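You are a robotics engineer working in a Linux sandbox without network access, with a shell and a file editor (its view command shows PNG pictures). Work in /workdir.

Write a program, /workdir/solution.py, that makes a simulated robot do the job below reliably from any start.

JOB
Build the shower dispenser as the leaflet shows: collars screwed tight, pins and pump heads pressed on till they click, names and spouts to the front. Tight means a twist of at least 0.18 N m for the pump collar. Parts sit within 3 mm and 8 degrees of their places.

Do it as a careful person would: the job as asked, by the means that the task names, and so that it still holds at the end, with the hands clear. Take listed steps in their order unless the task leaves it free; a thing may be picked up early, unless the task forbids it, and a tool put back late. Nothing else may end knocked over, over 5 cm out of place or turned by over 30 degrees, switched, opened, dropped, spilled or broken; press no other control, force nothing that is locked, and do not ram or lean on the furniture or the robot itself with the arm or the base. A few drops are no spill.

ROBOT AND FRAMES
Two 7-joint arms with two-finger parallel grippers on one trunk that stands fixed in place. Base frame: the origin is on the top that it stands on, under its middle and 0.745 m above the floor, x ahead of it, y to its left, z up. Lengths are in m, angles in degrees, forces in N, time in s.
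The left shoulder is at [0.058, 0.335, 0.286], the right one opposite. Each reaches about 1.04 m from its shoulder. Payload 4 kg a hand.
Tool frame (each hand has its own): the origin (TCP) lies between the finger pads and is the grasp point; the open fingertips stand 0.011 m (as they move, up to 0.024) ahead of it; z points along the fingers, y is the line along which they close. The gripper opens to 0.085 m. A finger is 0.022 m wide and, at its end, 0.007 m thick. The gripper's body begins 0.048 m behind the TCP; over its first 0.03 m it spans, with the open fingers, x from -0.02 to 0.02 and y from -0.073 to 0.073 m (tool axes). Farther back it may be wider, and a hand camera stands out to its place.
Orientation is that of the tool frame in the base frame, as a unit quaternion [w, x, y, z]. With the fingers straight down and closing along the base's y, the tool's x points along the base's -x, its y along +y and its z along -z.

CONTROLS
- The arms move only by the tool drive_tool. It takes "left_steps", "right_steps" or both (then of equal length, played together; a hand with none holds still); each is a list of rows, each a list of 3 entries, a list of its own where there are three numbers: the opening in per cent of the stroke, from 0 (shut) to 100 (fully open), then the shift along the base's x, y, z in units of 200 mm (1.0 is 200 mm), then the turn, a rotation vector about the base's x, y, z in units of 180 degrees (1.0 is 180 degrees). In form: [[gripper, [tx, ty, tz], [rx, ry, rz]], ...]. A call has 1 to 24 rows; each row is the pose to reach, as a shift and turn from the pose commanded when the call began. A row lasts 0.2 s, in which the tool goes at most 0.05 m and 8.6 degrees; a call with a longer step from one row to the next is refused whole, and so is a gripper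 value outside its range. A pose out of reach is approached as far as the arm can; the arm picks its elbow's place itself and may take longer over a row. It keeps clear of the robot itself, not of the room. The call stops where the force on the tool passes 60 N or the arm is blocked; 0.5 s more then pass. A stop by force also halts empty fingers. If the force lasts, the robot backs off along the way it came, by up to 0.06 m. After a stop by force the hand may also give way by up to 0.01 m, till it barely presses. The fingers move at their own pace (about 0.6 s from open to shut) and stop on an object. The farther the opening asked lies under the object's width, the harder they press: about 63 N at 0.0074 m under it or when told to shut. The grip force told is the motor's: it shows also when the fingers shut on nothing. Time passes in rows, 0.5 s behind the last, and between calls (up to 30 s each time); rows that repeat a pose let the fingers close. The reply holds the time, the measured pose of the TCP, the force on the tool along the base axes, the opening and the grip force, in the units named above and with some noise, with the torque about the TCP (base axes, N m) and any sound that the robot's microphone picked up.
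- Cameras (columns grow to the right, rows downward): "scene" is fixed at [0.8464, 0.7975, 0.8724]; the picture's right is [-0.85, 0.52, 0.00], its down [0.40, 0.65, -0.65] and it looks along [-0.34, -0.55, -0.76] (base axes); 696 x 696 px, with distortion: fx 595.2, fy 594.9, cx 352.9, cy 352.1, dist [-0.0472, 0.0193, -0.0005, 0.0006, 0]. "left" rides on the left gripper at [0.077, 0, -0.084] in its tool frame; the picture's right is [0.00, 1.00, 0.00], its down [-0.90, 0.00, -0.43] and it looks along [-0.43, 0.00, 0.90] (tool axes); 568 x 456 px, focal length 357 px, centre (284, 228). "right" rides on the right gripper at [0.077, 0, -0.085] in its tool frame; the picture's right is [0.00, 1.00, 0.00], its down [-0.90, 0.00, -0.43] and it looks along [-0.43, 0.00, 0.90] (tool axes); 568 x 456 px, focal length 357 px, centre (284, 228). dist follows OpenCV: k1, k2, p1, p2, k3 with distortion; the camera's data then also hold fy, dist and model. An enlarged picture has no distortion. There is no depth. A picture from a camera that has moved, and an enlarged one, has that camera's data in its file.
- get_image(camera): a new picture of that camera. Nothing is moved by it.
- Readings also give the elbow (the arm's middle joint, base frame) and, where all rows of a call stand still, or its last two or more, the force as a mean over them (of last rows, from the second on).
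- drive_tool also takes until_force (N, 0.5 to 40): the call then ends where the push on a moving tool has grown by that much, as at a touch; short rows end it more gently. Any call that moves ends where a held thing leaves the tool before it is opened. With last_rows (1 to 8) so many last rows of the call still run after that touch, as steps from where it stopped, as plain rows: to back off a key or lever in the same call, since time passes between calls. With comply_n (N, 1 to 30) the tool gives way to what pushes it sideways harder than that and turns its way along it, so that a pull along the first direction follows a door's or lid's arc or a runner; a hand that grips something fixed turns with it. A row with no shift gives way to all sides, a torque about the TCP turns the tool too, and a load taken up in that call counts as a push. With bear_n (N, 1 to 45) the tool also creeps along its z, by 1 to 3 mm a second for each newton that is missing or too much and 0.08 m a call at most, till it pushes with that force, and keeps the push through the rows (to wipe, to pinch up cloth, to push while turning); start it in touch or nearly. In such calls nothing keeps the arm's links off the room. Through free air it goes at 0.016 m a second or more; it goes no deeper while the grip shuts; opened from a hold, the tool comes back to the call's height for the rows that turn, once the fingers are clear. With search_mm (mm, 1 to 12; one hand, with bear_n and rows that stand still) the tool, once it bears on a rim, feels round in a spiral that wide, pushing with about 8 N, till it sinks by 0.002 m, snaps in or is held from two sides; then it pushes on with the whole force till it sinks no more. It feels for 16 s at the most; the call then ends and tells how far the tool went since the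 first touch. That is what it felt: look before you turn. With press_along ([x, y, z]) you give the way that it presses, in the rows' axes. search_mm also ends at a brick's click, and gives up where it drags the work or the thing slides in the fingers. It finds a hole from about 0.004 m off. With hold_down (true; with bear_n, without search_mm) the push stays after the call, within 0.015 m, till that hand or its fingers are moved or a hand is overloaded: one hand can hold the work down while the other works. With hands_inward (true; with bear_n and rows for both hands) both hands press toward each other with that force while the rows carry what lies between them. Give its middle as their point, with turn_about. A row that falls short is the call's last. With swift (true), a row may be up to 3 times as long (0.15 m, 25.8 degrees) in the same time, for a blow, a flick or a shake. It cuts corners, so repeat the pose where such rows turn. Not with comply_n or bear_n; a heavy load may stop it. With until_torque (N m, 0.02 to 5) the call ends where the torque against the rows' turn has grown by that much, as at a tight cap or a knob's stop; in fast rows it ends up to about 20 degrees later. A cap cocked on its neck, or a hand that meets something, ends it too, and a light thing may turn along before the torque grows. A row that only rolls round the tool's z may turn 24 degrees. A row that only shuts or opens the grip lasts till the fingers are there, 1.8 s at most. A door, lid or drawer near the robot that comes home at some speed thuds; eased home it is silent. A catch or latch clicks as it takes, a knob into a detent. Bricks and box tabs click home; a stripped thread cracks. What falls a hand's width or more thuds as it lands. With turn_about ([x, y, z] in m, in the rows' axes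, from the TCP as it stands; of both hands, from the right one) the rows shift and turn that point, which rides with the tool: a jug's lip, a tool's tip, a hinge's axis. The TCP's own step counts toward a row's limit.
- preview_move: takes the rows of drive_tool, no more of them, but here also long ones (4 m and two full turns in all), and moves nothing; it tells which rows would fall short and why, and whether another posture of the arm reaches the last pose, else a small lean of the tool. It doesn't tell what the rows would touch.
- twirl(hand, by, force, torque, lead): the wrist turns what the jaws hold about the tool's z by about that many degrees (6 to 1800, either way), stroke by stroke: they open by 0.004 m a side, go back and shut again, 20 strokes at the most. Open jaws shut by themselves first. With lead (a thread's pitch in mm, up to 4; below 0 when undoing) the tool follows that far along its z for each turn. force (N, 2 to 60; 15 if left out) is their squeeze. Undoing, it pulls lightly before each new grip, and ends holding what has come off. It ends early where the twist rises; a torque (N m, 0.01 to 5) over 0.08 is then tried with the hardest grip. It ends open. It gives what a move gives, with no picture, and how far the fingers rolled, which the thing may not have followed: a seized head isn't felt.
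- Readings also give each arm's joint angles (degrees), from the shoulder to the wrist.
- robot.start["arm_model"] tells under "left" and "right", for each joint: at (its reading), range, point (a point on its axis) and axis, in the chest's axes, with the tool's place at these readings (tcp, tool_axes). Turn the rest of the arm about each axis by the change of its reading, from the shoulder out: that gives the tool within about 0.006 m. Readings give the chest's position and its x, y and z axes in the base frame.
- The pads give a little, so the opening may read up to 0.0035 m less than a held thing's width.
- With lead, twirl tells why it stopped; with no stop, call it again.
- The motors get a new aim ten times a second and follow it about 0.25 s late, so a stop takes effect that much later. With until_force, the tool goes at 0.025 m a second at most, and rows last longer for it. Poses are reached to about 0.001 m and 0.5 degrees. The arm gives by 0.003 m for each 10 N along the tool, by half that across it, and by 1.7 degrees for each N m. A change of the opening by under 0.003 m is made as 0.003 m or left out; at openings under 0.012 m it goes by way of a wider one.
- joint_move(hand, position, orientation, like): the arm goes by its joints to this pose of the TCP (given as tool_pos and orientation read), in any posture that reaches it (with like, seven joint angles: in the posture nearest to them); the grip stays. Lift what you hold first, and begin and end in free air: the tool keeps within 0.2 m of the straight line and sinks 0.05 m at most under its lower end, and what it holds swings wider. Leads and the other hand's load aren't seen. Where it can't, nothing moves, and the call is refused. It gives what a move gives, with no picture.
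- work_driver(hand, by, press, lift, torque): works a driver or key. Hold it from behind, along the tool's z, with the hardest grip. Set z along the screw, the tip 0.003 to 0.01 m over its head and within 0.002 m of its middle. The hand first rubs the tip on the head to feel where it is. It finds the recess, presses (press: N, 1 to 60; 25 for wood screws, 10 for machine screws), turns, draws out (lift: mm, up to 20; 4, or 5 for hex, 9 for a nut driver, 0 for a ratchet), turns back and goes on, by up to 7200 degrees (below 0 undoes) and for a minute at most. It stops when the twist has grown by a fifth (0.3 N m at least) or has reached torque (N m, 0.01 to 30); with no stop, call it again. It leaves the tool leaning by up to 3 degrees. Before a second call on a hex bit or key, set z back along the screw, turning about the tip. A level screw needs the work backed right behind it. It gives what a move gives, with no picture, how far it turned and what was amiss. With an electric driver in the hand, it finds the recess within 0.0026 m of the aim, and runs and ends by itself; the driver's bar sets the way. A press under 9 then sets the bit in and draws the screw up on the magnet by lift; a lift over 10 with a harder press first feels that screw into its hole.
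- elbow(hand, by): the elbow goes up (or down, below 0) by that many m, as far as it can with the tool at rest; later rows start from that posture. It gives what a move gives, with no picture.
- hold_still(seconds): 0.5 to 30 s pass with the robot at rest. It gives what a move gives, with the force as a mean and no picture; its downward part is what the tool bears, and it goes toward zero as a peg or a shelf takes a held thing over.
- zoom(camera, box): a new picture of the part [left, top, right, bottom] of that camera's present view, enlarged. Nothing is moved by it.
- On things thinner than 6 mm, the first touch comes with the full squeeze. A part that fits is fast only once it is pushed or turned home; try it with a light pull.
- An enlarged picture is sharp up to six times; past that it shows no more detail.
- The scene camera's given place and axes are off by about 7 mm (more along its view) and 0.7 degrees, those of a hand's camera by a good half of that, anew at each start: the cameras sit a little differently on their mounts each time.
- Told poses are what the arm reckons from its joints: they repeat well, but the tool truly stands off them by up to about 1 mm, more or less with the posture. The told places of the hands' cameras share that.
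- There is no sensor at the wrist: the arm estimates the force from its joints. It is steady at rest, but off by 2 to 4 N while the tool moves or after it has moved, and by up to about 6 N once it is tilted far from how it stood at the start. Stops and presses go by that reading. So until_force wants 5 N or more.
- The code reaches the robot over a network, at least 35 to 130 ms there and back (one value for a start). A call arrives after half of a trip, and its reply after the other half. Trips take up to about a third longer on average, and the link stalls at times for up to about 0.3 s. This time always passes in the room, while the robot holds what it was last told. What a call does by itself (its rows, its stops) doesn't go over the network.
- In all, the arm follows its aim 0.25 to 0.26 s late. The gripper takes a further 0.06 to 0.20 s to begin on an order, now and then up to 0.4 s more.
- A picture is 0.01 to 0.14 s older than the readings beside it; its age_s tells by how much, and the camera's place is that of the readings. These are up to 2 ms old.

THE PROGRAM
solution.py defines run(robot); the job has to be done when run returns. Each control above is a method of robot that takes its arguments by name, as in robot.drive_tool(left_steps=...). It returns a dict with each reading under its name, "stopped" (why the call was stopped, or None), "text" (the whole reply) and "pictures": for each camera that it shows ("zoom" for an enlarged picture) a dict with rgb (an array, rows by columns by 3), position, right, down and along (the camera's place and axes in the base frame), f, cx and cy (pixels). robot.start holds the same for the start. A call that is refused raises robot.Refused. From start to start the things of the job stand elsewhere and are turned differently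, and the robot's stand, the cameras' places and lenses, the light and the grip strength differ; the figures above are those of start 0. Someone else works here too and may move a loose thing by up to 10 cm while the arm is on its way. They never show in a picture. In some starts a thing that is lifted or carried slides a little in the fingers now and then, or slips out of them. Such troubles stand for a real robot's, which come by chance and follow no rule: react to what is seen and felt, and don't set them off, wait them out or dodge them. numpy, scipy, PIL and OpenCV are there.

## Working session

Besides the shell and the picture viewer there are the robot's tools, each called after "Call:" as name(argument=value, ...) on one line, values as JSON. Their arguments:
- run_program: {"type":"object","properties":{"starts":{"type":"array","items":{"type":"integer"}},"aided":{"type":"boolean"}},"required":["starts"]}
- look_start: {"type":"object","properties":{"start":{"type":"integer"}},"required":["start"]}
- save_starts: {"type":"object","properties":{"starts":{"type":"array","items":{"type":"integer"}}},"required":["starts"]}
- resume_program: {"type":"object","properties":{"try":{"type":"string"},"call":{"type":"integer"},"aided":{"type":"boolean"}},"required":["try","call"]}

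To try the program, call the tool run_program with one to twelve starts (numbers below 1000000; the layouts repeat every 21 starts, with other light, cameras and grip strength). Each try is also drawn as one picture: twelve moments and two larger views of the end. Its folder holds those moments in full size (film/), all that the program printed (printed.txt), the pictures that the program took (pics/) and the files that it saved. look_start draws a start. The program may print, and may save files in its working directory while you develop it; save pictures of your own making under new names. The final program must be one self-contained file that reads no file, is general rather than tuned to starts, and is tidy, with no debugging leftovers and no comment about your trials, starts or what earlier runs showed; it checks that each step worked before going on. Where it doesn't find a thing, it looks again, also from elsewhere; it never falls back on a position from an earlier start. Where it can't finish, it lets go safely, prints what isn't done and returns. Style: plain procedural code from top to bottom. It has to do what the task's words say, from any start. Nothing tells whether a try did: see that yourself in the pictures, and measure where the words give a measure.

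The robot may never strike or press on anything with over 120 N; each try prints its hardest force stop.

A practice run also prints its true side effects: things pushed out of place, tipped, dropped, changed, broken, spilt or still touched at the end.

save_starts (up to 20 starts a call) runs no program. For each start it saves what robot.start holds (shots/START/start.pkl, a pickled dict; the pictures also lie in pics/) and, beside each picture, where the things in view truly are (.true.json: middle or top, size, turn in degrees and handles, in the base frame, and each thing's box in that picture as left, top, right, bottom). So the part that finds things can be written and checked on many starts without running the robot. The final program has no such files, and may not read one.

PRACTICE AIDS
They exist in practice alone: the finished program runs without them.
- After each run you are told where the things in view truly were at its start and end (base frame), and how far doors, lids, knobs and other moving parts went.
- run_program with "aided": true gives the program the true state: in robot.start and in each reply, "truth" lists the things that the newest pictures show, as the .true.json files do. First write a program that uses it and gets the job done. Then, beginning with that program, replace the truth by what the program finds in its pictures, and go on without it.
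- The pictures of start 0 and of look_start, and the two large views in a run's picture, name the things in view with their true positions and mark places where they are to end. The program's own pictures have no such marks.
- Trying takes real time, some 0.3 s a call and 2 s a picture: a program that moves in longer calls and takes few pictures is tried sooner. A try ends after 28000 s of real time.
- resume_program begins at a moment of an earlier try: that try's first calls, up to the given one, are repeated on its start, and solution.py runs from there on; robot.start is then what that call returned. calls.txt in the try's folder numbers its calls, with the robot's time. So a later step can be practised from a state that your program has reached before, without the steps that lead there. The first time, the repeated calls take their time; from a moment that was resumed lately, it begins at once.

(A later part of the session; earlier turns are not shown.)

```bash
cd /workdir; cat dev/p6_look.py
```

```text
# ---------------------------------------------------------------- looking

LENSES = {}
CASTS = {}
MAT_COLOUR = np.array([-0.085, 0, -0.085])
CERTAIN, SURE, DOUBTFUL, LIKELY = 0.8, 0.72, 0.62, 0.55


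def lens(name):
    """A camera's whole view as the camera stands now, without a new picture."""
    return dict(LENSES[name], told=tool(name) @ MOUNT) if name in HANDS else LENSES[name]


def white_balance(view):
    """Note a camera's colour cast by how it has shown the bare mat so far."""
    casts = CASTS.setdefault(view['name'], [])
    if len(view['mat']) > 250:
        colour = np.median(np.log(sample(view['rgb'], view['mat']) + 6.0), 0)
        casts.append(np.clip(colour - colour[1] - MAT_COLOUR, -0.12, 0.12))
    if casts:
        view['cast'] = np.median(casts, 0)


def snap(name, points=None):
    """A new picture without distortion: the part of the view round the points, or all of it."""
    if not STATE['steady']:
        command('hold_still', seconds=0.5)
    whole = lens(name)
    size = np.array(whole['rgb'].shape[1::-1], float)
    middle, half = size / 2, size / 2
    if points is not None:
        pixels = np.clip(project(whole, points), 0, size)
        half = size / 2 * np.clip((np.ptp(pixels, axis=0) / size).max() + 0.04, 1 / 6, 1)
        middle = np.clip((pixels.min(0) + pixels.max(0)) / 2, half, size - half)
    window = np.r_[middle - half, middle + half].round().astype(int).tolist()
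    view = as_view(command('zoom', camera=name, box=window)['pictures']['zoom'], name)
    if name in HANDS:
        view['tool'] = frame(tool(name)[:3, 3], view['told'][:3, :3] @ MOUNT[:3, :3].T)
        view.update(told=view['tool'] @ MOUNT, blockers=[(fingers(width(name)), view['tool'])])
    else:
        view['blockers'] = arm_solids('left') + arm_solids('right') + robot_feet()
    if 'mat' in FIXED:
        h, w = view['rgb'].shape[:2]
        pixels = lattice(range(6, w, 12), range(6, h, 12))
        ground = on_level(view, pixels, MAT_TOP + 1)
        bare = depth_in(MAT['solids'][0], apply(inverse(FIXED['mat'][1]), ground) - [0, 0, 3]) > 0
        view['mat'] = pixels[bare & ~covered(view, ground, standing())]
        white_balance(view)
    return view


def around(body, T, margin=6):
    """The corners of a box round a shape."""
    return apply(T, corners(body, margin))


def correct_eye(view, seen, true):
    """Set a camera's mount right by a thing that it saw at one pose and that truly has another."""
    EYES[view['name']] = inverse(view['told']) @ true @ inverse(seen) @ camera(view)


def calibrate(hand):
    """Find how a hand's camera sits, from where it sees the finger pads at three openings."""
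    pairs = []
    for opening in (30, 58, STROKE):
        set_opening(hand, opening)
        shown = pads(width(hand))
        view = snap(hand, around(shown, tool(hand), 5))
        pairs.append((dict(view, blockers=[]), pads(width(hand))))
    T = view['tool']
    shifts = lattice(np.arange(-12, 13), np.arange(-12, 13), np.arange(-12, 13, 2)) @ camera(view)[:3, :3].T
    scores = sum(scan(shot, shown, T, shifts, 0.8) for shot, shown in pairs[1:])
    trials = [fit(pairs, shift(*shifts[k]) @ T, (8, 8, 8, 0.5, 0.5, 0.5), (1.5, 1.2, 1, 0.6, 0.4), prior=T) for k in np.argsort(-scores)[:8]]
    seen, share, _ = fit(pairs, max(trials, key=lambda t: t[1])[0], (8, 8, 8, 1, 1, 1), (1, 0.7, 0.5, 0.4, 0.3, 0.3, 0.3), prior=T)
    correct_eye(view, seen, T)
    return share > 0.55


def viewpoints(hand, point, distance, part):
    """Tool poses from which the hand's camera looks at a point, the easiest to reach first; a part there should not be hidden."""
    world, found, leans = obstacles(hand), [], (20, 0, 35)
    for lean, yaw in itertools.product(leans, range(0, 360, 30)):
        T = shift(*point) @ turn('z', yaw) @ DOWN @ turn('y', lean) @ inverse(MOUNT @ shift(0, 0, distance))
        q, cost = postures(hand, T)
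        if len(q) and clearance(np.vstack([placed(hand_cloud(STROKE)[::3], [T]), arm_cloud(hand, q[0])]), world) > 15:
            eye = dict(name=hand, told=T @ MOUNT, blockers=[])
            if not covered(eye, np.array([point]) + [0, 0, 30], [FIXED['leaflet']])[0]:
                blocked = covered(eye, apply(part['pose'], part['body']['P']), standing(part)).mean() if part else 0
                found.append((cost[0] + np.abs(q[0] - joints(hand)).max() / 100 + leans.index(lean) * 0.7 + 6 * blocked, T))
    return [T for _, T in sorted(found, key=first)]


def look_from(point, distance, skip=0, part=None):
    """Bring a hand's camera over a point, passing over the easiest views if told to. Gives the hand, or None."""
    for hand in sorted(HANDS, key=lambda h: abs(np.linalg.norm(ARMS[h]['shoulder'][:2] - point[:2]) - 450) - 150 * (h == STATE['busy'])):
        poses = viewpoints(hand, point, distance, part)
        for T in (poses[skip:] + poses[:skip])[:3]:
            if use(hand) and travel(hand, T):
                open_to(hand, STROKE)
                return hand
    return None


def use(hand):
    """Make a hand the working one, and park the other."""
    STATE['busy'] = hand
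    return park(HANDS[hand == 'left'])


def levelled(T):
    return shift(T[0, 3], T[1, 3], MAT_TOP) @ turn('z', heading(T[:, 0]))


def set_base(T):
    WORK[:] = T
    FIXED['base'] = BASE['solids'] + STOPS, T


WORK = np.eye(4)


def find_workplace():
    """Find the mat, the dispenser's base and the leaflet, and set the scene camera right by the base."""
    view = snap('scene')
    score, mat = search(view, MAT, 'mat', shift(0, 0, MAT_TOP), about_z(range(0, 180, 3)), np.array([400.0, 0]), 550)
    if score < 0.5:
        return False
    mat = fit([(view, MAT)], mat, (30, 30, 0, 0, 0, 5), (15, 10, 6, 4, 3))[0]
    near = snap('scene', around(MAT, mat, 0) * [0.6, 0.6, 1] + apply(mat, MAT['core']) * [0.4, 0.4, 0])
    tries = []
    for way in (mat, mat @ shift(*MAT['core']) @ turn('z', 180) @ shift(*-MAT['core'])):
        T = search(near, BASE, 'paper', shift(0, 0, MAT_TOP), about_z(heading(way[:, 0]) + np.arange(-12, 13, 4)), apply(way, BASE['core']), 60)[1]
        if T is not None:
            T = fit([(near, BASE)], T, (9, 9, 0, 0, 0, 3), (4, 3, 2, 2, 1.5, 1))[0]
            tries.append((agreement(near, BASE, 'paper', T)[0], way, T))
    score, mat, seen = max(tries, key=first, default=(0, None, None))
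    if score < LIKELY:
        return False
    close = snap('scene', around(BASE, seen))
    seen = fit([(close, BASE)], align(close, BASE, seen, 1.2, (-1, 0, 1)), (9, 9, 20, 1, 1, 2), (2, 2, 1.5, 1.2, 1, 0.7, 0.5, 0.5))[0]
    set_base(seen)
    FIXED['mat'] = MAT['solids'], mat
    if not find_leaflet(view):
        return False
    for attempt in range(3):
        hand = look_from(apply(WORK, BASE['core']), 300, 3 * attempt)
        if hand:
            above = snap(hand, around(BASE, WORK, 25))
            T = search(above, BASE, 'paper', shift(0, 0, MAT_TOP), about_z(heading(WORK[:, 0]) + np.arange(-4, 5, 2)), apply(WORK, BASE['core']), 45)[1]
            if T is not None:
                T = align(above, BASE, align(above, BASE, T, 2, (-2, -1, 0, 1, 2)), 0.8, (-0.5, 0, 0.5))
                T = fit([(above, BASE)], T, (9, 9, 2, 0.1, 0.1, 3), (2, 1.5, 1.2, 1, 0.7, 0.5, 0.4))[0]
                if agreement(above, BASE, 'paper', T)[0] > LIKELY:
                    break
    else:
        return False
    set_base(levelled(T))
    correct_eye(close, seen, WORK)
    mat = shift(*(WORK @ inverse(seen) @ mat)[:2, 3], MAT_TOP) @ turn('z', heading(WORK[:, 0]))
    FIXED['mat'] = MAT['solids'], fit([(view, MAT)], mat, (20, 20, 0, 0, 0, 3), (12, 8, 5, 3, 2))[0]
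    return find_leaflet(view)


def find_leaflet(view):
    FIXED.pop('leaflet', None)
    score, T = search(view, LEAFLET, 'paper', LEANING, about_z(heading(WORK[:, 0]) + np.arange(-24, 25, 2)), apply(WORK, [-200, 0, 0]), 140)
    if score < 0.5:
        return False
    FIXED['leaflet'] = [box(-14, 3, -214, 214, -5, 302)], fit([(view, LEAFLET)], T, (20, 20, 0, 0, 0, 5), (10, 7, 5, 4, 3))[0]
    return True


def headings(part, way, step=7.5):
    """The turns about the vertical under which a part that lies in this way looks different."""
    if abs(way['pose'][2, 2]) < 0.99:
        return np.arange(0, 360, step)
    return np.arange(0, 360 / part['turns'], step) if part['turns'] else [0]


def colour_of(part, way):
    return 'wood' if way['by_holder'] else part['colour']


def rating(view, part, way, T, others):
    """How well a part that lies in a way at T agrees with a view, and what share of it the view shows."""
    score, shown = agreement(view, way['body'], colour_of(part, way), T, others)
    ring = unit(lattice((-2, -1, 1, 2), (-2, -1, 1, 2), [0]))
    if way['by_holder']:
        score *= 1 - 0.5 * sample(likeness(view, 'wood'), project(view, apply(T, 4 * ring + [0, 0, 5]))).mean()
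    if part['kind'] == 'head' and T[2, 2] > 0.8:
        middle, rim = (np.median(sample(view['rgb'], project(view, apply(T, r * ring + [0, 0, 18])))) + 6 for r in (2, 8))
        score *= 0.7 + 0.3 * ramp(middle / rim, 0.55, 0.75)
    if part['colour'] == 'white' and way is part['anyhow']:
        inner = apply(T, 0.7 * part['body']['P'][::5] + 0.3 * part['core'])
        score *= ramp(sample(likeness(view, 'white'), project(view, inner)).mean(), 0.2, 0.6)
    return score, shown


def doubt(view, part, T):
    """What it takes off a part's agreement at T that the view shows other, known things there."""
    rest_of_kit = [p for p in PARTS if p is not part and p['pose'] is not None]
    core, others = apply(T, part['core']), standing(part)
    for twin in rest_of_kit:
        if (twin['kind'], twin['colour']) == (part['kind'], part['colour']) and np.linalg.norm(on_level(view, project(view, where(twin)), core[2]) - core) < 8:
            return 1.0
    if part['name'] not in view['like']:
        shapes = [(BASE, WORK), (MAT_RIM, FIXED['mat'][1])] + [(p['detail'], p['pose']) for p in rest_of_kit]
        view['like'][part['name']] = [np.vstack(column) for column in zip(*(edge_points(view, body, U, others)[1:3] for body, U in shapes))]
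    known, known_normal = view['like'][part['name']]
    pixels, normal = edge_points(view, part['body'], T, others)[1:3]
    scale, apart = view['f'] / np.linalg.norm(core - camera(view)[:3, 3]), pixels[:, None] - known
    same = (np.abs((apart * known_normal).sum(2)) < scale + 0.5) & (np.linalg.norm(apart, axis=2) < 2.2 * scale + 1) & (np.abs(normal @ known_normal.T) > 0.9)
    return 0.5 * max(np.average(same.any(1), weights=fair_shares(normal)) - 0.1, 0) if len(pixels) else 1.0


def leeway(part, way, T):
    """How far a fit may shift and turn a part that lies in a way."""
    lean = 4 if part['turns'] == 0 and abs(T[2, 2]) < 0.9 else 0.2
    return (5, 5, 6, 6, 6, 6) if way is part['anyhow'] else (5, 5, 0.4 if part['size'] > 100 else 0.1, lean, lean, 8)


def refine(view, part, way, T, others):
    """Fit a part that lies in the given way to a view, from near its pose. Gives how well it agrees, and the pose."""
    body, spread, reaches = way['body'], leeway(part, way, T), (1.2, 0.9, 0.6, 0.4)
    if way is part['anyhow']:
        rough = [(silhouette(view, part['colour']), body)]
        for reach in np.geomspace(part['size'] / 14, 1.2, 4):
            T = fit(rough, T, spread, (reach, reach), others)[0]
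    else:
        yaws = np.arange(-4, 5) * np.clip(200 / part['size'], 1, 2) if len(headings(part, way)) > 1 else (0,)
        T, reaches = align(view, body, T, max(part['size'] / 220, 0.5), yaws, others), (1.6,) + reaches
    T = fit([(view, body)], T, spread, reaches, others)[0]
    score, shown = rating(view, part, way, T, others)
    return score * ramp(shown, 0.15, 0.62), T


def recognise(part, view, spot, radius):
    """How a part lies that a view shows within radius of a spot: how well it agrees, the way of lying, and the pose."""
    others, best, pixel = standing(part), (0.0, None, None), project(view, spot)
    cloud, step = part_cloud(part), 2.5 if part['turns'] == 2 else 7.5
    firm = standing(*[p for p in PARTS if not p['done']])
    for way, level in itertools.product(part['rests'], (MAT_TOP, 0.0)):
        pose = raised(way['pose'], level)
        centre = on_level(view, pixel, apply(pose, part['core'])[2]) + (apply(pose, way['body']['core']) - apply(pose, part['core']))
        if level in [support(centre + d) for d in radius * lattice(SIDES, SIDES, [0])]:
            score, T = search(view, way['body'], colour_of(part, way), pose, about_z(headings(part, way, step)), centre, radius, others, 120)
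            if score > 0.35:
                score, T = refine(view, part, way, T, others)
                points = placed(cloud, [T])
                score -= 0.04 * (way is not part['rests'][0]) + 0.2 * (level > support(apply(T, part['core']))) + 0.07 * (clearance(points, others) < -4)
                if score > max(best[0], 0.4) and clearance(points, firm) > -4:
                    best = max(best, (score - doubt(view, part, T), way, T), key=first)
    return best


def leanings(part):
    """Turns that bring all the sides of a part to the top that look different."""
    turns = 4 if part['kind'] == 'plate' else part['turns']
    return [turn('y', tilt) @ turn('z', roll) for tilt in range(0, 181, 15)
            for roll in np.linspace(0, 360 / max(turns, 1), int(24 * np.sin(np.radians(tilt)) / turns) + 1 if turns else 1, endpoint=False)]


def unsteady(part, T, others):
    """How far a part at T floats over what is under it, and what its not resting there takes off its agreement."""
    points = apply(T, part_cloud(part, 3 + part['size'] / 60)[:, :3])
    apart = distances(points, others + [TABLE])
    feet = points[apart < max(apart.min(), 0) + 4, :2] - apply(T, part['core'])[:2]
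    overhang = -(feet @ unit(lattice(range(-2, 3), range(-2, 3))).T).max(0).min()
    return apart.min(), 0.2 * ramp(overhang, 3, 12)


def refine_anyhow(view, part, T, others):
    """Like refine, for a part that may lie at any slant; it has to rest on something and not be about to topple."""
    score, T = refine(view, part, part['anyhow'], T, others)
    floating = unsteady(part, T, others)[0]
    T = shift(*unit(T[:3, 3] - camera(view)[:3, 3]) * np.clip(floating, -10, 10)) @ T
    return score - 0.07 - 0.2 * ramp(abs(floating), 5, 20) - unsteady(part, T, others)[1] - (doubt(view, part, T) if score > 0.45 else 0), T


def weigh(views, part, way, T):
    """Fit a part that lies in a way to views from two sides. Gives how well it agrees with them, the way and the pose."""
    if way is None:
        return 0.0, None, None
    body, others, less = way['body'], standing(part), 0.03 * (way is not part['rests'][0])
    if way is part['anyhow']:
        shifts = np.vstack([np.outer(range(-30, 31), unit(apply(T, part['core']) - camera(view)[:3, 3])) for view in views])
        T = shift(*shifts[sum(scan(view, body, T, shifts, 1, others) for view in views).argmax()]) @ T
    T = fit([(view, body) for view in views], T, leeway(part, way, T), (2.5, 2, 1.6, 1.2, 0.9, 0.6, 0.4), others)[0]
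    if way is part['anyhow']:
        less = 0.06 + 0.2 * ramp(abs(unsteady(part, T, others)[0]), 5, 15)
    scores, shown = np.array([rating(view, part, way, T, others) for view in views]).T
    scores -= [doubt(view, part, T) for view in views]
    return scores @ shown / max(shown.sum(), 0.01) * ramp(shown.max(), 0.15, 0.55) - less, way, T


def recognise_anyhow(part, view, spot):
    """Like recognise, for a part that lies aslant on an edge or on other things."""
    others, leans = standing(part), np.array(leanings(part))
    starts = [search(view, part['body'], part['colour'], shift(*spot - part['core']), yaw @ leans, spot, 0.25 * part['size'], others, 45)[1]
              for yaw in about_z(range(0, 360, 15))]
    found = [(0.0, None)]
    for _ in range(3):
        found = sorted(found + [refine_anyhow(view, part, T, others) for T in starts if T is not None], key=lambda f: -f[0])
        if not 0.42 < found[0][0] < 0.87:
            break
        leaders = [T for k, (_, T) in enumerate(found) if T is not None and all(gap(T, U)[1] > 5 for _, U in found[:k] if U is not None)][:3]
        starts = [T @ shift(*part['core']) @ turn(axis, 10 * side) @ shift(*-part['core']) for T in leaders for axis in 'xyz' for side in SIDES]
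    return found[0][0], None if found[0][1] is None else part['anyhow'], found[0][1]


def read_label(part, view, T):
    """Of the four poses in which a name plate fills the same room as at T, the one that has its label where the view shows it."""
    eye, options = camera(view)[:3, 3], []
    before = WORK if part['pose'] is None else part['pose']
    for flip in (np.eye(4), turn('z', 180), turn('x', 180), turn('y', 180)):
        U = T @ shift(0, 0, 15) @ flip @ shift(0, 0, -15)
        facing = unit(apply(inverse(U), eye) - [0, 0, 15])[0]
        points = lattice([2.9 * np.sign(facing)], range(-15, 16, 2), LABEL_ROWS + [30 - z for z in LABEL_ROWS])
        pixels = project(view, apply(U, points))
        shown = in_picture(view, pixels) & ~covered(view, apply(U, points), standing(part) + [part['holder']] * bool(part['holder']))
        wrong = np.abs(1 - sample(likeness(view, part['colour']), pixels) - (facing > 0) * (points[:, 2] > 15))
        options.append((ramp(abs(facing), 0.15, 0.35) * np.mean(wrong * shown) + gap(U, before)[1] / 2000, U))
    return min(options, key=first)[1]


def put_down(part, way, T, view=None):
    """Note that a part lies at T."""
    if way and way['holder'] and (not part['holder'] or way['holder'][0]['edges'] or gap(part['holder'][1], T)[0] < 15):
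        part['holder'] = way['holder'], T
    if part['turns'] == 0:
        level = unit(np.cross([0, 0, 1] if abs(T[2, 2]) < 0.98 else -WORK[:3, 0], T[:3, 2]))
        T = frame(T[:3, 3], np.column_stack([np.cross(level, T[:3, 2]), level, T[:3, 2]]))
    part.update(pose=read_label(part, view, T) if view and part['kind'] == 'plate' else T, rest=way)


def where(part):
    return apply(part['pose'], part['core'])


def candidates(part, way, view, spots):
    """The likeliest poses round the spots for a part that lies in a way, each with a rough score."""
    others, turns = standing(part), about_z(headings(part, way))
    hits = [search(view, way['body'], colour_of(part, way), raised(way['pose'], c[2]), turns, c, TILE / 2, others) for c in spots]
    hits = [(score - doubt(view, part, T), T) for score, T in sorted(hits, key=first, reverse=True)[:9]
            if score > 0.42 and apply(inverse(WORK) @ T, part['core'])[0] < TABLE_FRONT]
    return [hit for hit in sorted(hits, key=first, reverse=True)[:5] if hit[0] > 0.38]


def landfall(part, view, point):
    """Where a part that is seen at a point comes to rest, going along the line of sight."""
    ray, world = unit(point - camera(view)[:3, 3]), standing(part) + [TABLE]
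    need = min(part['body']['hi'] - part['body']['lo']) / 2 + 2
    steps = (point + t * ray for t in range(-30, 200, 3))
    return next((p for p in steps if clearance(np.array([[*p, need]]), world) < 0), point)


def seek(part, view, spots, least=SURE, anyhow=False):
    """Search a view for a part round the spots, and make sure of it in an enlarged picture. With anyhow, it may lie at any slant."""
    best, tried, hints = (least, None), [], []
    spots = spots[in_picture(view, project(view, spots), -view['f'] * 80 / camera(view)[2, 3])]
    for way in part['rests']:
        for score, T in candidates(part, way, view, spots) if best[0] < CERTAIN else ():
            core = apply(T, part['core'])
            hints += [(score - np.linalg.norm(core - part['lost_near']) / 2000, core)] if anyhow and not way['by_holder'] else []
            new = best[0] < CERTAIN and all(np.linalg.norm(core - c) > 0.2 * part['size'] for c in tried)
            if new and refine(view, part, way, T, standing(part))[0] > 0.4:
                tried.append(core)
                close = snap(view['name'], around(way['body'], T, 20))
                best = max(best, recognise(part, close, core, min(0.4 * part['size'], 30)) + (close,), key=first)
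    tried = []
    for _, core in sorted(hints, key=first, reverse=True) if anyhow else ():
        core = landfall(part, view, core)
        if best[0] < CERTAIN and len(tried) < 3 and all(np.linalg.norm(core - c) > 0.25 * part['size'] for c in tried):
            tried.append(core)
            close = snap(view['name'], core + (0.4 * part['size'] + 12) * lattice(SIDES, SIDES, SIDES))
            best = max(best, recognise_anyhow(part, close, core) + (close,), key=first)
    if best[1] is not None:
        put_down(part, *best[1:])
    return best[1] is not None


TILE = 110.0


def tiles(centre, count):
    """Spots on the mat or the table, count of them to each side of a centre."""
    steps = range(-count, count + 1)
    return np.array([[*spot[:2], support(spot)] for spot in centre + TILE * lattice(steps, steps, [0])])


def over_dispenser():
    return apply(WORK, lattice((-20, 90), (-110, 0, 110), [95]))


def regions(anyhow):
    """Spots that cover the mat, and spots that cover the table round it; with anyhow also the top of the dispenser."""
    spots = tiles(WORK[:3, 3], 7)
    spots = spots[apply(inverse(WORK), spots)[:, 0] < TABLE_FRONT + 60]
    outside = -depth_in(MAT['solids'][0], apply(inverse(FIXED['mat'][1]), spots))
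    return [spots[outside < 70]] + [over_dispenser()] * anyhow + [spots[(outside >= 70) & (outside < 290)]]


def overview():
    """The scene camera's view of the workplace, with the arms out of the way."""
    for hand in HANDS:
        park(hand)
    return snap('scene', apply(WORK, lattice((-250, 220), (-560, 420), [0])))


def survey(parts):
    """Look for the parts with the scene camera, the big ones first."""
    view = overview()
    for spots in regions(False):
        for part in sorted(parts, key=lambda p: -np.prod(p['body']['hi'] - p['body']['lo']) * (1 + 9 * (p['kind'] == 'bottle'))):
            if part['pose'] is None:
                seek(part, view, spots)
```

```bash
cd /workdir; cat dev/p8_work.py dev/p9_run.py
```

```text
# ---------------------------------------------------------------- picking up

def step_aside(hand):
    """Move the hand a little to the side for a second view, to the dispenser's front if it can. Tells whether there was room."""
    start, world = ARMS[hand]['aim'], obstacles(hand)
    for x, y in ((60, 0), (40, 0), (-45, 0), (0, 45), (0, -45)):
        T = shift(*WORK[:3, :3] @ [x, y, 12]) @ start
        q = settle(hand, joints(hand)[None], T)[0]
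        if len(postures(hand, T)[0]) and room(hand, q) > 8 and way_room(hand, joints(hand), q, hand_cloud(width(hand))[::3], world) > 8:
            return not glide(hand, T)
    return False


def locate(part, views, shifts, slack):
    """Fit a part freely to the views, from the best of the shifts from its noted pose. Gives how well it agrees, and the pose."""
    others, body, best = standing(part), part['body'], (0.0, None)
    scores = np.mean([scan(view, body, part['pose'], shifts, slack, others) for view in views], 0) - 0.004 / slack * np.linalg.norm(shifts * [1, 1, 0.2], axis=1)
    for _ in range(3):
        start = shifts[scores.argmax()]
        scores[np.linalg.norm(shifts - start, axis=1) < 4 * slack] = -1
        T = fit([(view, body) for view in views], shift(*start) @ part['pose'], (2, 2, 3, 3, 3, 4), slack * np.array([3, 2.4, 2]), others)[0]
        T = fit([(view, body) for view in views], T, (2, 2, 3, 3, 3, 4), (1, 0.7, 0.5, 0.4, 0.3), others)[0]
        colour = 'paper' if part['colour'] == 'black' else part['colour']
        score = np.mean([agreement(view, body, colour, T, others)[0] for view in views])
        if score > best[0] + 0.02:
            best = score, T
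    return best


def measure(part, hand):
    """Look from two sides at a part that is in the dispenser and note its pose. Tells whether it was seen there."""
    wide, views = snap(hand, around(BASE, WORK)), [snap(hand, around(part['body'], part['pose'], 15))]
    if step_aside(hand):
        views.append(snap(hand, around(part['body'], part['pose'], 15)))
    sight_base([wide] + views)
    near, heights = np.arange(-2, 2.1, 0.5), np.arange(-2, min(part['entry'], 30) + 3) - offset(part)[2]
    score, T = locate(part, views, lattice(near, near, heights), 0.5)
    if score < CERTAIN:
        far = lattice(range(-10, 11, 2), range(-44, 45, 2), heights[::2]) @ WORK[:3, :3].T
        score, T = max((score + 0.05, T), locate(part, views, far, 1.2), key=lambda found: found[0])
    log('measured', _s(T), score)
    if score > LIKELY:
        put_down(part, None, T, views[-1])
    return score > LIKELY


def inspect(part, hand):
    """Look at a part from where the hand stands and note how it lies. Tells whether it is where it was thought to be."""
    way, core, score = part['rest'], where(part), 0.0
    if way:
        view, others = snap(hand, around(part['body'], part['pose'], 22)), standing(part)
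        score, T = refine_anyhow(view, part, part['pose'], others) if way is part['anyhow'] else refine(view, part, way, part['pose'], others)
        if score < 0.86:
            score, way, T = max((score, way, T), recognise(part, view, core, 12), key=lambda found: found[0])
        log('inspected', score, _s(way), _s(T))
    else:
        here = ARMS[hand]['aim']
        seen = measure(part, hand)
        glide(hand, here)
        if seen:
            return True
    if score < CERTAIN:
        lose(part, core)
        if seek(part, snap(hand), np.vstack([tiles(core, 1), over_dispenser()]), max(score + 0.05, SURE), True) or score < DOUBTFUL:
            return False
    put_down(part, way, T, view)
    return True


def lose(part, near):
    part.update(pose=None, grip=None, lost_near=np.array([near[0], near[1], MAT_TOP]))


def review(part, hand):
    """Look at the loose things round a part, and search for those that are gone. Tells whether the hand has stayed where it was."""
    view, gone = snap(hand), []
    for other in PARTS:
        way, T = other['rest'], other['pose']
        if other is not part and way and way is not other['anyhow'] and T is not None and np.linalg.norm(where(other) - where(part)) < 170:
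            others = standing(other)
            if agreement(view, way['body'], 'paper', T, others)[1] > 0.75:
                score, T = refine(view, other, way, T, others)
                log('review', other['name'], score, gap(T, other['pose'])) if score < 0.75 else 0
                if score > CERTAIN:
                    put_down(other, way, T)
                elif score < 0.35 and not other['done']:
                    lose(other, where(other))
                    gone.append(other)
    gone = [other for other in gone if not seek(other, view, tiles(other['lost_near'], 1))]
    if gone:
        survey(gone)
    return not gone


def find(part):
    """Look for a part that is not where it was: with the scene camera, then from above."""
    lost = part['lost_near'] is not None
    survey([part], lost)
    stations = [apply(WORK, [50, y, 0]) for y in (0, -250, 250, -480, 480)]
    if lost:
        stations = sorted(stations + [part['lost_near']], key=lambda station: np.linalg.norm(station - part['lost_near']))
    for (skip, least, anyhow), station in itertools.product(((0, SURE, lost), (4, DOUBTFUL, True)), stations):
        hand = part['pose'] is None and look_from(station, 380, skip)
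        if hand:
            view = snap(hand)
            any(seek(part, view, spots, least, anyhow) for spots in regions(anyhow))
    return part['pose'] is not None


def open_to(hand, opening):
    if abs(opening - ARMS[hand]['opening']) > 2:
        set_opening(hand, opening)


def back_off(hand):
    """Draw the hand back along its fingers."""
    T = ARMS[hand]['aim']
    return glide(hand, T @ shift(0, 0, -20), 10) or glide(hand, T @ shift(0, 0, -HOVER))


def come_over(part):
    """Plan a part's next leg, and bring the hand over the part till a close look bears the plan out. Gives the leg, or None."""
    seen, leg, way, looks = False, None, None, 0
    for _ in range(16):
        if part['pose'] is None and not find(part):
            return None
        leg, way = plan(part, leg if way is part['rest'] else None), part['rest']
        if leg is None:
            hand = looks < 2 and look_from(where(part), 220, 3 * looks)
            if not hand:
                return None
            looks, seen = looks + 1, inspect(part, hand) and review(part, hand)
            continue
        hand, hover = leg['hand'], part['pose'] @ leg['G'] @ shift(0, 0, -HOVER)
        far, turned = gap(tool(hand), hover)
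        if seen and far < 15 and turned < 12:
            return leg
        open_to(hand, leg['opening'])
        arrived = use(hand) and travel(hand, hover)
        if not arrived:
            part['failed'] += [(hand, part['pose'] @ leg['G'])] * 3
        seen = arrived and inspect(part, hand) and review(part, hand)
    return None


def holding(part, leg):
    return max(leg['across'] - part['squeeze'], 0) + 1 < width(leg['hand']) < leg['across'] + 3.5


def still_there(part, hand):
    """Whether a last look from close by shows a part where it was noted."""
    way, others = part['rest'], standing(part)
    body, colour = (way['body'], colour_of(part, way)) if way else (part['body'], 'paper')
    view = snap(hand, around(part['body'], part['pose'], 15))
    T = fit([(view, body)], part['pose'], (1.5, 1.5, 1, 1, 1, 1.5), (1.5, 1, 0.7, 0.5), others)[0]
    score, shown = agreement(view, body, colour, T, others)
    log('last look', score, shown, gap(T, part['pose']))
    return score > 0.5 or shown < 0.15


def take(part, leg):
    """Grip a part and lift it. Tells whether the hand got hold of it."""
    hand, hold = leg['hand'], part['pose'] @ leg['G']
    open_to(hand, leg['opening'])
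    if not glide(hand, hold @ shift(0, 0, -30), 20, until_force=10) and (mishaps(part, hand, hold) > 4 or still_there(part, hand)):
        glide(hand, hold, 4.5, until_force=7)
    missed = apply(inverse(hold), tool(hand)[:3, 3])
    if missed[2] > -1.5:
        set_opening(hand, leg['across'] - part['squeeze'])
        if holding(part, leg):
            T, lift = ARMS[hand]['aim'], lift_height(part)
            part.update(grip=shift(-missed[0], 0, -missed[2]) @ inverse(leg['G']), pose=None)
            glide(hand, raised(T, 12), 6) or glide(hand, raised(T, lift), 25)
            return True
        set_opening(hand, leg['opening'])
    part['failed'].append((hand, hold))
    glide(hand, hold @ shift(0, 0, -HOVER), 15)
    return False


# ---------------------------------------------------------------- putting down

def held(part, view):
    return view['tool'] @ part['grip']


def look_in_hand(part, view):
    """See how a part sits in the fingers. Tells whether it is there."""
    body, axes, expected = part['body'], view['tool'], held(part, view)
    T = fit([(view, body)], expected, (1.5, 0.3, 0.5, 0.7, 1.5, 1), (1.5, 1.2, 0.8, 0.5, 0.3, 0.3), axes=axes)[0]
    score = agreement(view, body, part['colour'], T)[0]
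    if score < SURE or gap(T, expected)[0] > 1.5:
        reach = 8 + int(0.3 * np.abs(apply(part['grip'], corners(body))[:, 0]).max())
        shifts = lattice(range(-reach, reach + 1), [0], range(-10, 15)) @ axes[:3, :3].T
        pivot = axes @ shift(0, 0, 14)
        turned = [pivot @ turn('y', tilt) @ inverse(pivot) @ expected for tilt in range(-30, 31, 3)]
        scores = np.array([scan(view, body, U, shifts, 0.8) for U in turned]) - 0.04 / reach * np.linalg.norm(shifts, axis=1)
        for row in np.argsort(-scores.max(1))[:4]:
            U = shift(*shifts[scores[row].argmax()]) @ turned[row]
            U = fit([(view, body)], U, (3, 0.3, 3, 0.7, 4, 1), (1.5, 1.2, 0.8, 0.5, 0.3, 0.3), axes=axes)[0]
            agrees = agreement(view, body, part['colour'], U)[0] - 0.03
            if agrees > score:
                score, T = agrees, U
    if score > 0.4:
        part['grip'] = inverse(axes) @ T
    return score > 0.4


def sight_base(views, in_hand=()):
    """Note the pose of the dispenser, with all that sits in it, as a hand's camera sees it from where it stands."""
    others = [thing for thing in standing() if thing is not FIXED['base']] + list(in_hand)
    level, shifts = levelled(WORK), 0.5 * lattice(range(-7, 8), range(-7, 8), [0])
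    scores = np.mean([scan(view, BASE, level, shifts, 0.5, others) for view in views], 0) - 0.01 * np.linalg.norm(shifts, axis=1)
    T = fit([(view, BASE) for view in views], shift(*shifts[scores.argmax()]) @ level, (3, 3, 1.5, 0.15, 0.15, 1), (1.2, 1, 0.8, 0.6, 0.5, 0.4), others)[0]
    for part in PARTS:
        if part['pose'] is not None and part['rest'] is None:
            part['pose'] = T @ inverse(WORK) @ part['pose']
    set_base(T)


def sight_place(part, hand):
    """Look at a held part and at its place. Gives how the place is shifted by the part under it, or None if the held part is not seen."""
    below, mouth = part['onto'], raised(WORK @ part['place'], min(part['entry'], 30))
    wide = snap(hand, around(BASE, WORK))
    close = snap(hand, np.vstack([around(part['body'], tool(hand) @ part['grip']), around(part['body'], mouth)]))
    if not look_in_hand(part, close):
        return None
    in_hand = [(part['body']['solids'], held(part, close))]
    sight_base([wide, close], in_hand)
    if not below:
        return np.eye(4)
    others, top = standing(below) + in_hand, [0, 0, below['body']['hi'][2]]
    T = align(close, below['body'], below['pose'], 0.3, others=others)
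    below['pose'] = fit([(close, below['body'])], T, (2, 2, 0.1, 0.2, 0.2, 0.5), (1, 0.7, 0.5, 0.4, 0.3), others)[0]
    return shift(*(apply(below['pose'], top) - apply(WORK @ below['place'], top))[:2], 0)


def as_it_hangs(part, world):
    """Goals on the mat for a held part, with the fingers straight down however it may sit in them."""
    for spot, yaw in itertools.product(free_spots(world), range(0, 360, 60)):
        T = turn('z', yaw) @ DOWN @ part['grip']
        under = np.r_[apply(T, part['core'])[:2], placed(part_cloud(part), [T])[:, 2].min()]
        yield dict(pose=shift(*spot - under) @ T, way=part['anyhow'], entry=10, drop=30)


def choose_goal(part, leg, keep=True):
    """Keep a leg's goal if the part can go there as it now sits in the fingers, or else choose another. Tells whether there is one."""
    PLANNED.clear()
    world, G = surroundings(part), inverse(part['grip'])
    home = goals_at(part, WORK @ part['place']) * (keep and not leg['goal']['way'])
    stops = (goal for T, way in stopovers(part, world) for goal in goals_at(part, T, way))
    for goals in ([leg['goal']] * keep, home, stops, as_it_hangs(part, world)):
        best = np.inf
        for goal in sorted(goals, key=lambda goal: (goal['pose'] @ G)[2, 2]):
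            lean = angle((goal['pose'] @ G)[:3, 2], [0, 0, -1])
            if lean < 77 and lean / 20 + 0.5 < best:
                cost, height = landing(part, leg['hand'], G, leg['across'], goal, world)
                if cost + lean / 20 < best:
                    best, choice = cost + lean / 20, dict(goal=goal, height=height)
        if best < np.inf:
            leg.update(choice)
            return True
    return False


def feel_round(hand):
    """Feel round for the way in, from where a held part bears on a rim."""
    drive(hand, [ARMS[hand]['aim']] * 2, bear_n=10, search_mm=3, press_along=[0, 0, -1])
    ARMS[hand]['aim'] = tool(hand)


def push_home(hand, most):
    """Push straight down from a touch, harder and harder up to most newtons. Tells whether a click was heard."""
    start, clicks = tool(hand), STATE['clicks']
    for _ in range(16):
        lacking = most - STATE['reply'][hand + '_ft_force'][2]
        if lacking < 0 or STATE['clicks'] > clicks or tool(hand)[2, 3] < start[2, 3] - 18:
            break
        drift = (tool(hand) - start)[:2, 3]
        if glide(hand, shift(*-0.6 * drift, -np.clip(0.3 * lacking, 1.5, 4)) @ ARMS[hand]['aim']):
            break
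    glide(hand, frame(np.r_[start[:2, 3], tool(hand)[2, 3]], start[:3, :3]))
    return STATE['clicks'] > clicks


def lower(part, leg, T, attempt):
    """Lower a held part till the tool is at T or the part stops. Tells whether it may be let go there."""
    hand, goal = leg['hand'], leg['goal']
    if glide(hand, raised(T, goal['entry'] + 6), 5, until_force=7) and tool(hand)[2, 3] > T[2, 3] + goal['entry'] + 8:
        return False
    glide(hand, raised(T, leg['height']), 4, until_force=7)
    if not goal['way'] and holding(part, leg):
        if tool(hand)[2, 3] - T[2, 3] > goal['drop'] + 1 + 5 * part['clicks'] * (not attempt):
            feel_round(hand)
        if part['clicks'] and tool(hand)[2, 3] - T[2, 3] < part['entry'] - 4 * (part['kind'] == 'pin') + 1:
            part['fast'] = push_home(hand, 50 if T[2, 2] < -0.95 else 14)
    short = tool(hand)[2, 3] - T[2, 3]
    log('short', short)
    if short < leg['height'] - 1 and not part['clicks']:
        glide(hand, raised(ARMS[hand]['aim'], leg['height'] - short))
    return part['fast'] or holding(part, leg) and short < (leg['height'] + 10 if goal['way'] else goal['drop'] + 1)


def let_go(part, leg):
    set_opening(leg['hand'], leg['across'] + LET_GO)
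    near = tool(leg['hand'])[:3, 3]
    back_off(leg['hand'])
    lose(part, near)


def put(part, leg):
    """Carry a held part to its leg's goal, or else to a stopover, and let it go there. Tells whether that was done."""
    hand, tries = leg['hand'], 0
    for _ in range(10):
        goal = leg['goal']
        arrived = holding(part, leg) and travel(hand, raised(goal['pose'] @ inverse(part['grip']), goal['entry'] + 30), part)
        if not holding(part, leg):
            return False
        if arrived and not goal['way']:
            error = sight_place(part, hand)
        else:
            error = np.eye(4) if look_in_hand(part, snap(hand, around(part['body'], tool(hand) @ part['grip'], 15))) else None
        if not choose_goal(part, leg, tries < 4):
            return False
        if arrived and (error is not None or goal['way']) and leg['goal'] is goal:
            there = goal['pose'] if goal['way'] else error @ goal['pose']
            T = there @ inverse(part['grip'])
            if lower(part, leg, T, tries):
                let_go(part, leg)
                if goal['way'] is not part['anyhow']:
                    put_down(part, goal['way'], there)
                return True
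            glide(hand, raised(T, goal['entry'] + 30), 15)
            if goal['way']:
                FIXED['unknown thing %d' % len(FIXED)] = [rod(25, 0, 25)], shift(*apply(there, part['core'])[:2], MAT_TOP)
        tries = 0 if tries == 4 else tries + 1
    return False


# ---------------------------------------------------------------- checking and fastening

def offset(part):
    """How far a part is off its place, in the work frame."""
    return apply(inverse(WORK) @ part['pose'], part['core']) - apply(part['place'], part['core'])


def askew(part):
    """By how many degrees a part is turned or tilted from its place."""
    T = inverse(WORK) @ part['pose']
    turned = abs(wrap(heading(T[:, 0]) * part['turns'])) / max(part['turns'], 1)
    return max(turned, angle(T[:3, 2], [0, 0, 1]))


def come_upright(part, tips, opening):
    """Bring a hand with its fingers straight down over a part in the dispenser, and look at the part.

    Gives the hand and the pose that has the fingertips on the part's axis at the height tips over the mat, or None.
    """
    world, options = surroundings(part), []
    for hand, yaw in itertools.product(HANDS, range(0, 360, 30)):
        T = WORK @ shift(*part['place'][:2, 3], tips + fingertip(opening)) @ turn('z', yaw) @ DOWN
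        if hand_room(T, opening - 2, opening, world) > 0.5:
            cost = max(arm_cost(raised(T, up), hand, world) for up in (0, HOVER))
            options.append((cost + (hand != STATE['busy']) + gap(tool(hand), T)[1] / 200, hand, T))
    for cost, hand, T in sorted(options, key=lambda option: option[0])[:3]:
        open_to(hand, opening)
        if cost < np.inf and use(hand) and travel(hand, raised(T, HOVER)) and measure(part, hand):
            top = apply(part['pose'], [0, 0, part['body']['hi'][2]])
            T = frame(np.r_[top[:2], WORK[2, 3] + tips + fingertip(opening)], T[:3, :3])
            glide(hand, raised(T, HOVER - 15))
            return hand, T
    return None


def press(part):
    """Press a pin or a head home with the shut fingertips."""
    stance = come_upright(part, part['place'][2, 3] + part['body']['hi'][2], 0)
    if stance:
        hand, T = stance
        glide(hand, raised(T, offset(part)[2] + 8), 15)
        glide(hand, raised(T, -3), 4, until_force=7)
        part['fast'] = push_home(hand, 52) or tool(hand)[2, 3] < T[2, 3] + 1.5
        back_off(hand)


TWIST, LEAST_TWIST = 0.3, 0.23
PITCH = 3.0
SWEEP = 120


def roll_to(hand, place, wrist):
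    """Roll the upright tool till its last joint stands at the angle wrist, and bring it to the place."""
    start, by = ARMS[hand]['aim'], wrist - ARMS[hand]['sense'][6] * joints(hand)[6]
    count = int(abs(by) / 7) + 1
    shares = (np.arange(count) + 1) / count
    upright = (turn('z', heading(start[:, 0]) + 180) @ DOWN)[:3, :3]
    drive(hand, [frame(start[:3, 3] + k * (place - start[:3, 3]), upright) @ turn('z', k * by) for k in shares])


def tighten(part):
    """Screw a collar down till the twist has risen to TWIST, in strokes that keep the wrist far from its limits."""
    stance = come_upright(part, 108.7, 42)
    if stance:
        hand, T = stance
        high = offset(part)[2]
        roll_to(hand, ARMS[hand]['aim'][:3, 3], -SWEEP / 2)
        if not glide(hand, raised(frame(T[:3, 3], ARMS[hand]['aim'][:3, :3]), np.clip(high - 3, 0, 4)), 8, until_force=10):
            for _ in range(13):
                stopped = command('twirl', hand=hand, by=SWEEP, force=20, torque=TWIST, lead=PITCH)['stopped']
                ARMS[hand].update(aim=tool(hand), opening=width(hand))
                log('stroke', joints(hand), six(inverse(WORK) @ tool(hand)))
                if stopped:
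                    slips_at = re.search(r'about ([0-9.]+) N m', stopped)
                    part['fast'] = 'torque asked' in stopped or bool(slips_at) and float(slips_at[1]) >= LEAST_TWIST
                    break
                high -= PITCH * SWEEP / 360
                roll_to(hand, raised(T, np.clip(high - 3, 0, 4))[:3, 3], -SWEEP / 2)
        back_off(hand)
# ---------------------------------------------------------------- the job

def seated(part):
    """Whether a part sits in its place, or as far in as it goes before it is pressed or screwed home."""
    aside, high = np.linalg.norm(offset(part)[:2]), offset(part)[2]
    return aside < 2.7 and askew(part) < 6 and high < 2.7 + (part['rests_at'] + 6) * bool(part['rests_at']) * (not part['fast'])


def bring(part, leg):
    """Take a part along a leg of its way. Tells whether that has put it into the dispenser."""
    if not take(part, leg):
        return False
    if put(part, leg):
        return not leg['goal']['way']
    hand = leg['hand']
    if holding(part, leg):
        glide(hand, raised(ARMS[hand]['aim'], 25 - tool(hand)[2, 3]), 4, until_force=6)
        let_go(part, leg)
    lose(part, tool(hand)[:3, 3])
    return False


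def make_room(part):
    """Put aside the nearest loose part that hems a part in. Tells whether there was one that could be taken."""
    cloud = placed(part_cloud(part), [part['pose']])
    loose = [p for p in PARTS if p is not part and not p['done'] and p['pose'] is not None and not p['rest']['holder']]
    for apart, other in sorted(((clearance(cloud, [(p['body']['solids'], p['pose'])], 70.0), p) for p in loose), key=lambda pair: pair[0]):
        leg = apart < 70 and come_over(other)
        if leg:
            bring(other, leg)
            return True
    return False


def fit_part(part):
    """Bring a part to its place, fasten it and check it. Tells whether it is done."""
    for _ in range(16):
        leg = come_over(part)
        if leg is None and (part['pose'] is None or not make_room(part)):
            return False
        if leg is None or not bring(part, leg):
            continue
        seen = part['kind'] == 'collar' or measure(part, leg['hand'])
        for _ in range(3):
            if seen and seated(part) and part['rests_at'] and not part['fast']:
                (press if part['clicks'] else tighten)(part)
                seen = measure(part, STATE['busy'])
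        if seen and seated(part) and (part['fast'] or not part['rests_at']):
            return True
        if part['fast']:
            return False
    return False


def get_ready(robot):
    """Raise the arms, set the cameras right and find the dispenser and the parts. Tells whether that worked."""
    STATE.update(robot=robot, reply=robot.start, steady=False, busy='left', clicks=0)
    read_arms(robot.start)
    LENSES.update({name: as_view(picture, name) for name, picture in robot.start['pictures'].items()})
    PARTS[:] = kit()
    for hand in HANDS:
        glide(hand, raised(tool(hand), 430 - tool(hand)[2, 3]))
    for hand in HANDS:
        park(hand)
        calibrate(hand)
    if not find_workplace():
        return False
    survey(PARTS)
    for part in PARTS:
        if part['pose'] is None:
            find(part)
    tubes = [dict(new_part('empty tube', 'tube', 'wood'), done=True) for part in PARTS if part['kind'] == 'pin' and not part['holder']]
    PARTS.extend(tubes)
    survey(tubes)
    return True


def run(robot):
    try:
        if get_ready(robot):
            for part in PARTS:
                part['done'] = part['done'] or fit_part(part)
                if not part['done']:
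                    break
    except robot.Refused as trouble:
        print('Stopped:', trouble)
    for hand in HANDS:
        park(hand)
    missing = [part['name'] for part in PARTS if not part['done']]
    print('Not done: ' + ', '.join(missing) if missing else 'The dispenser is built.')
```

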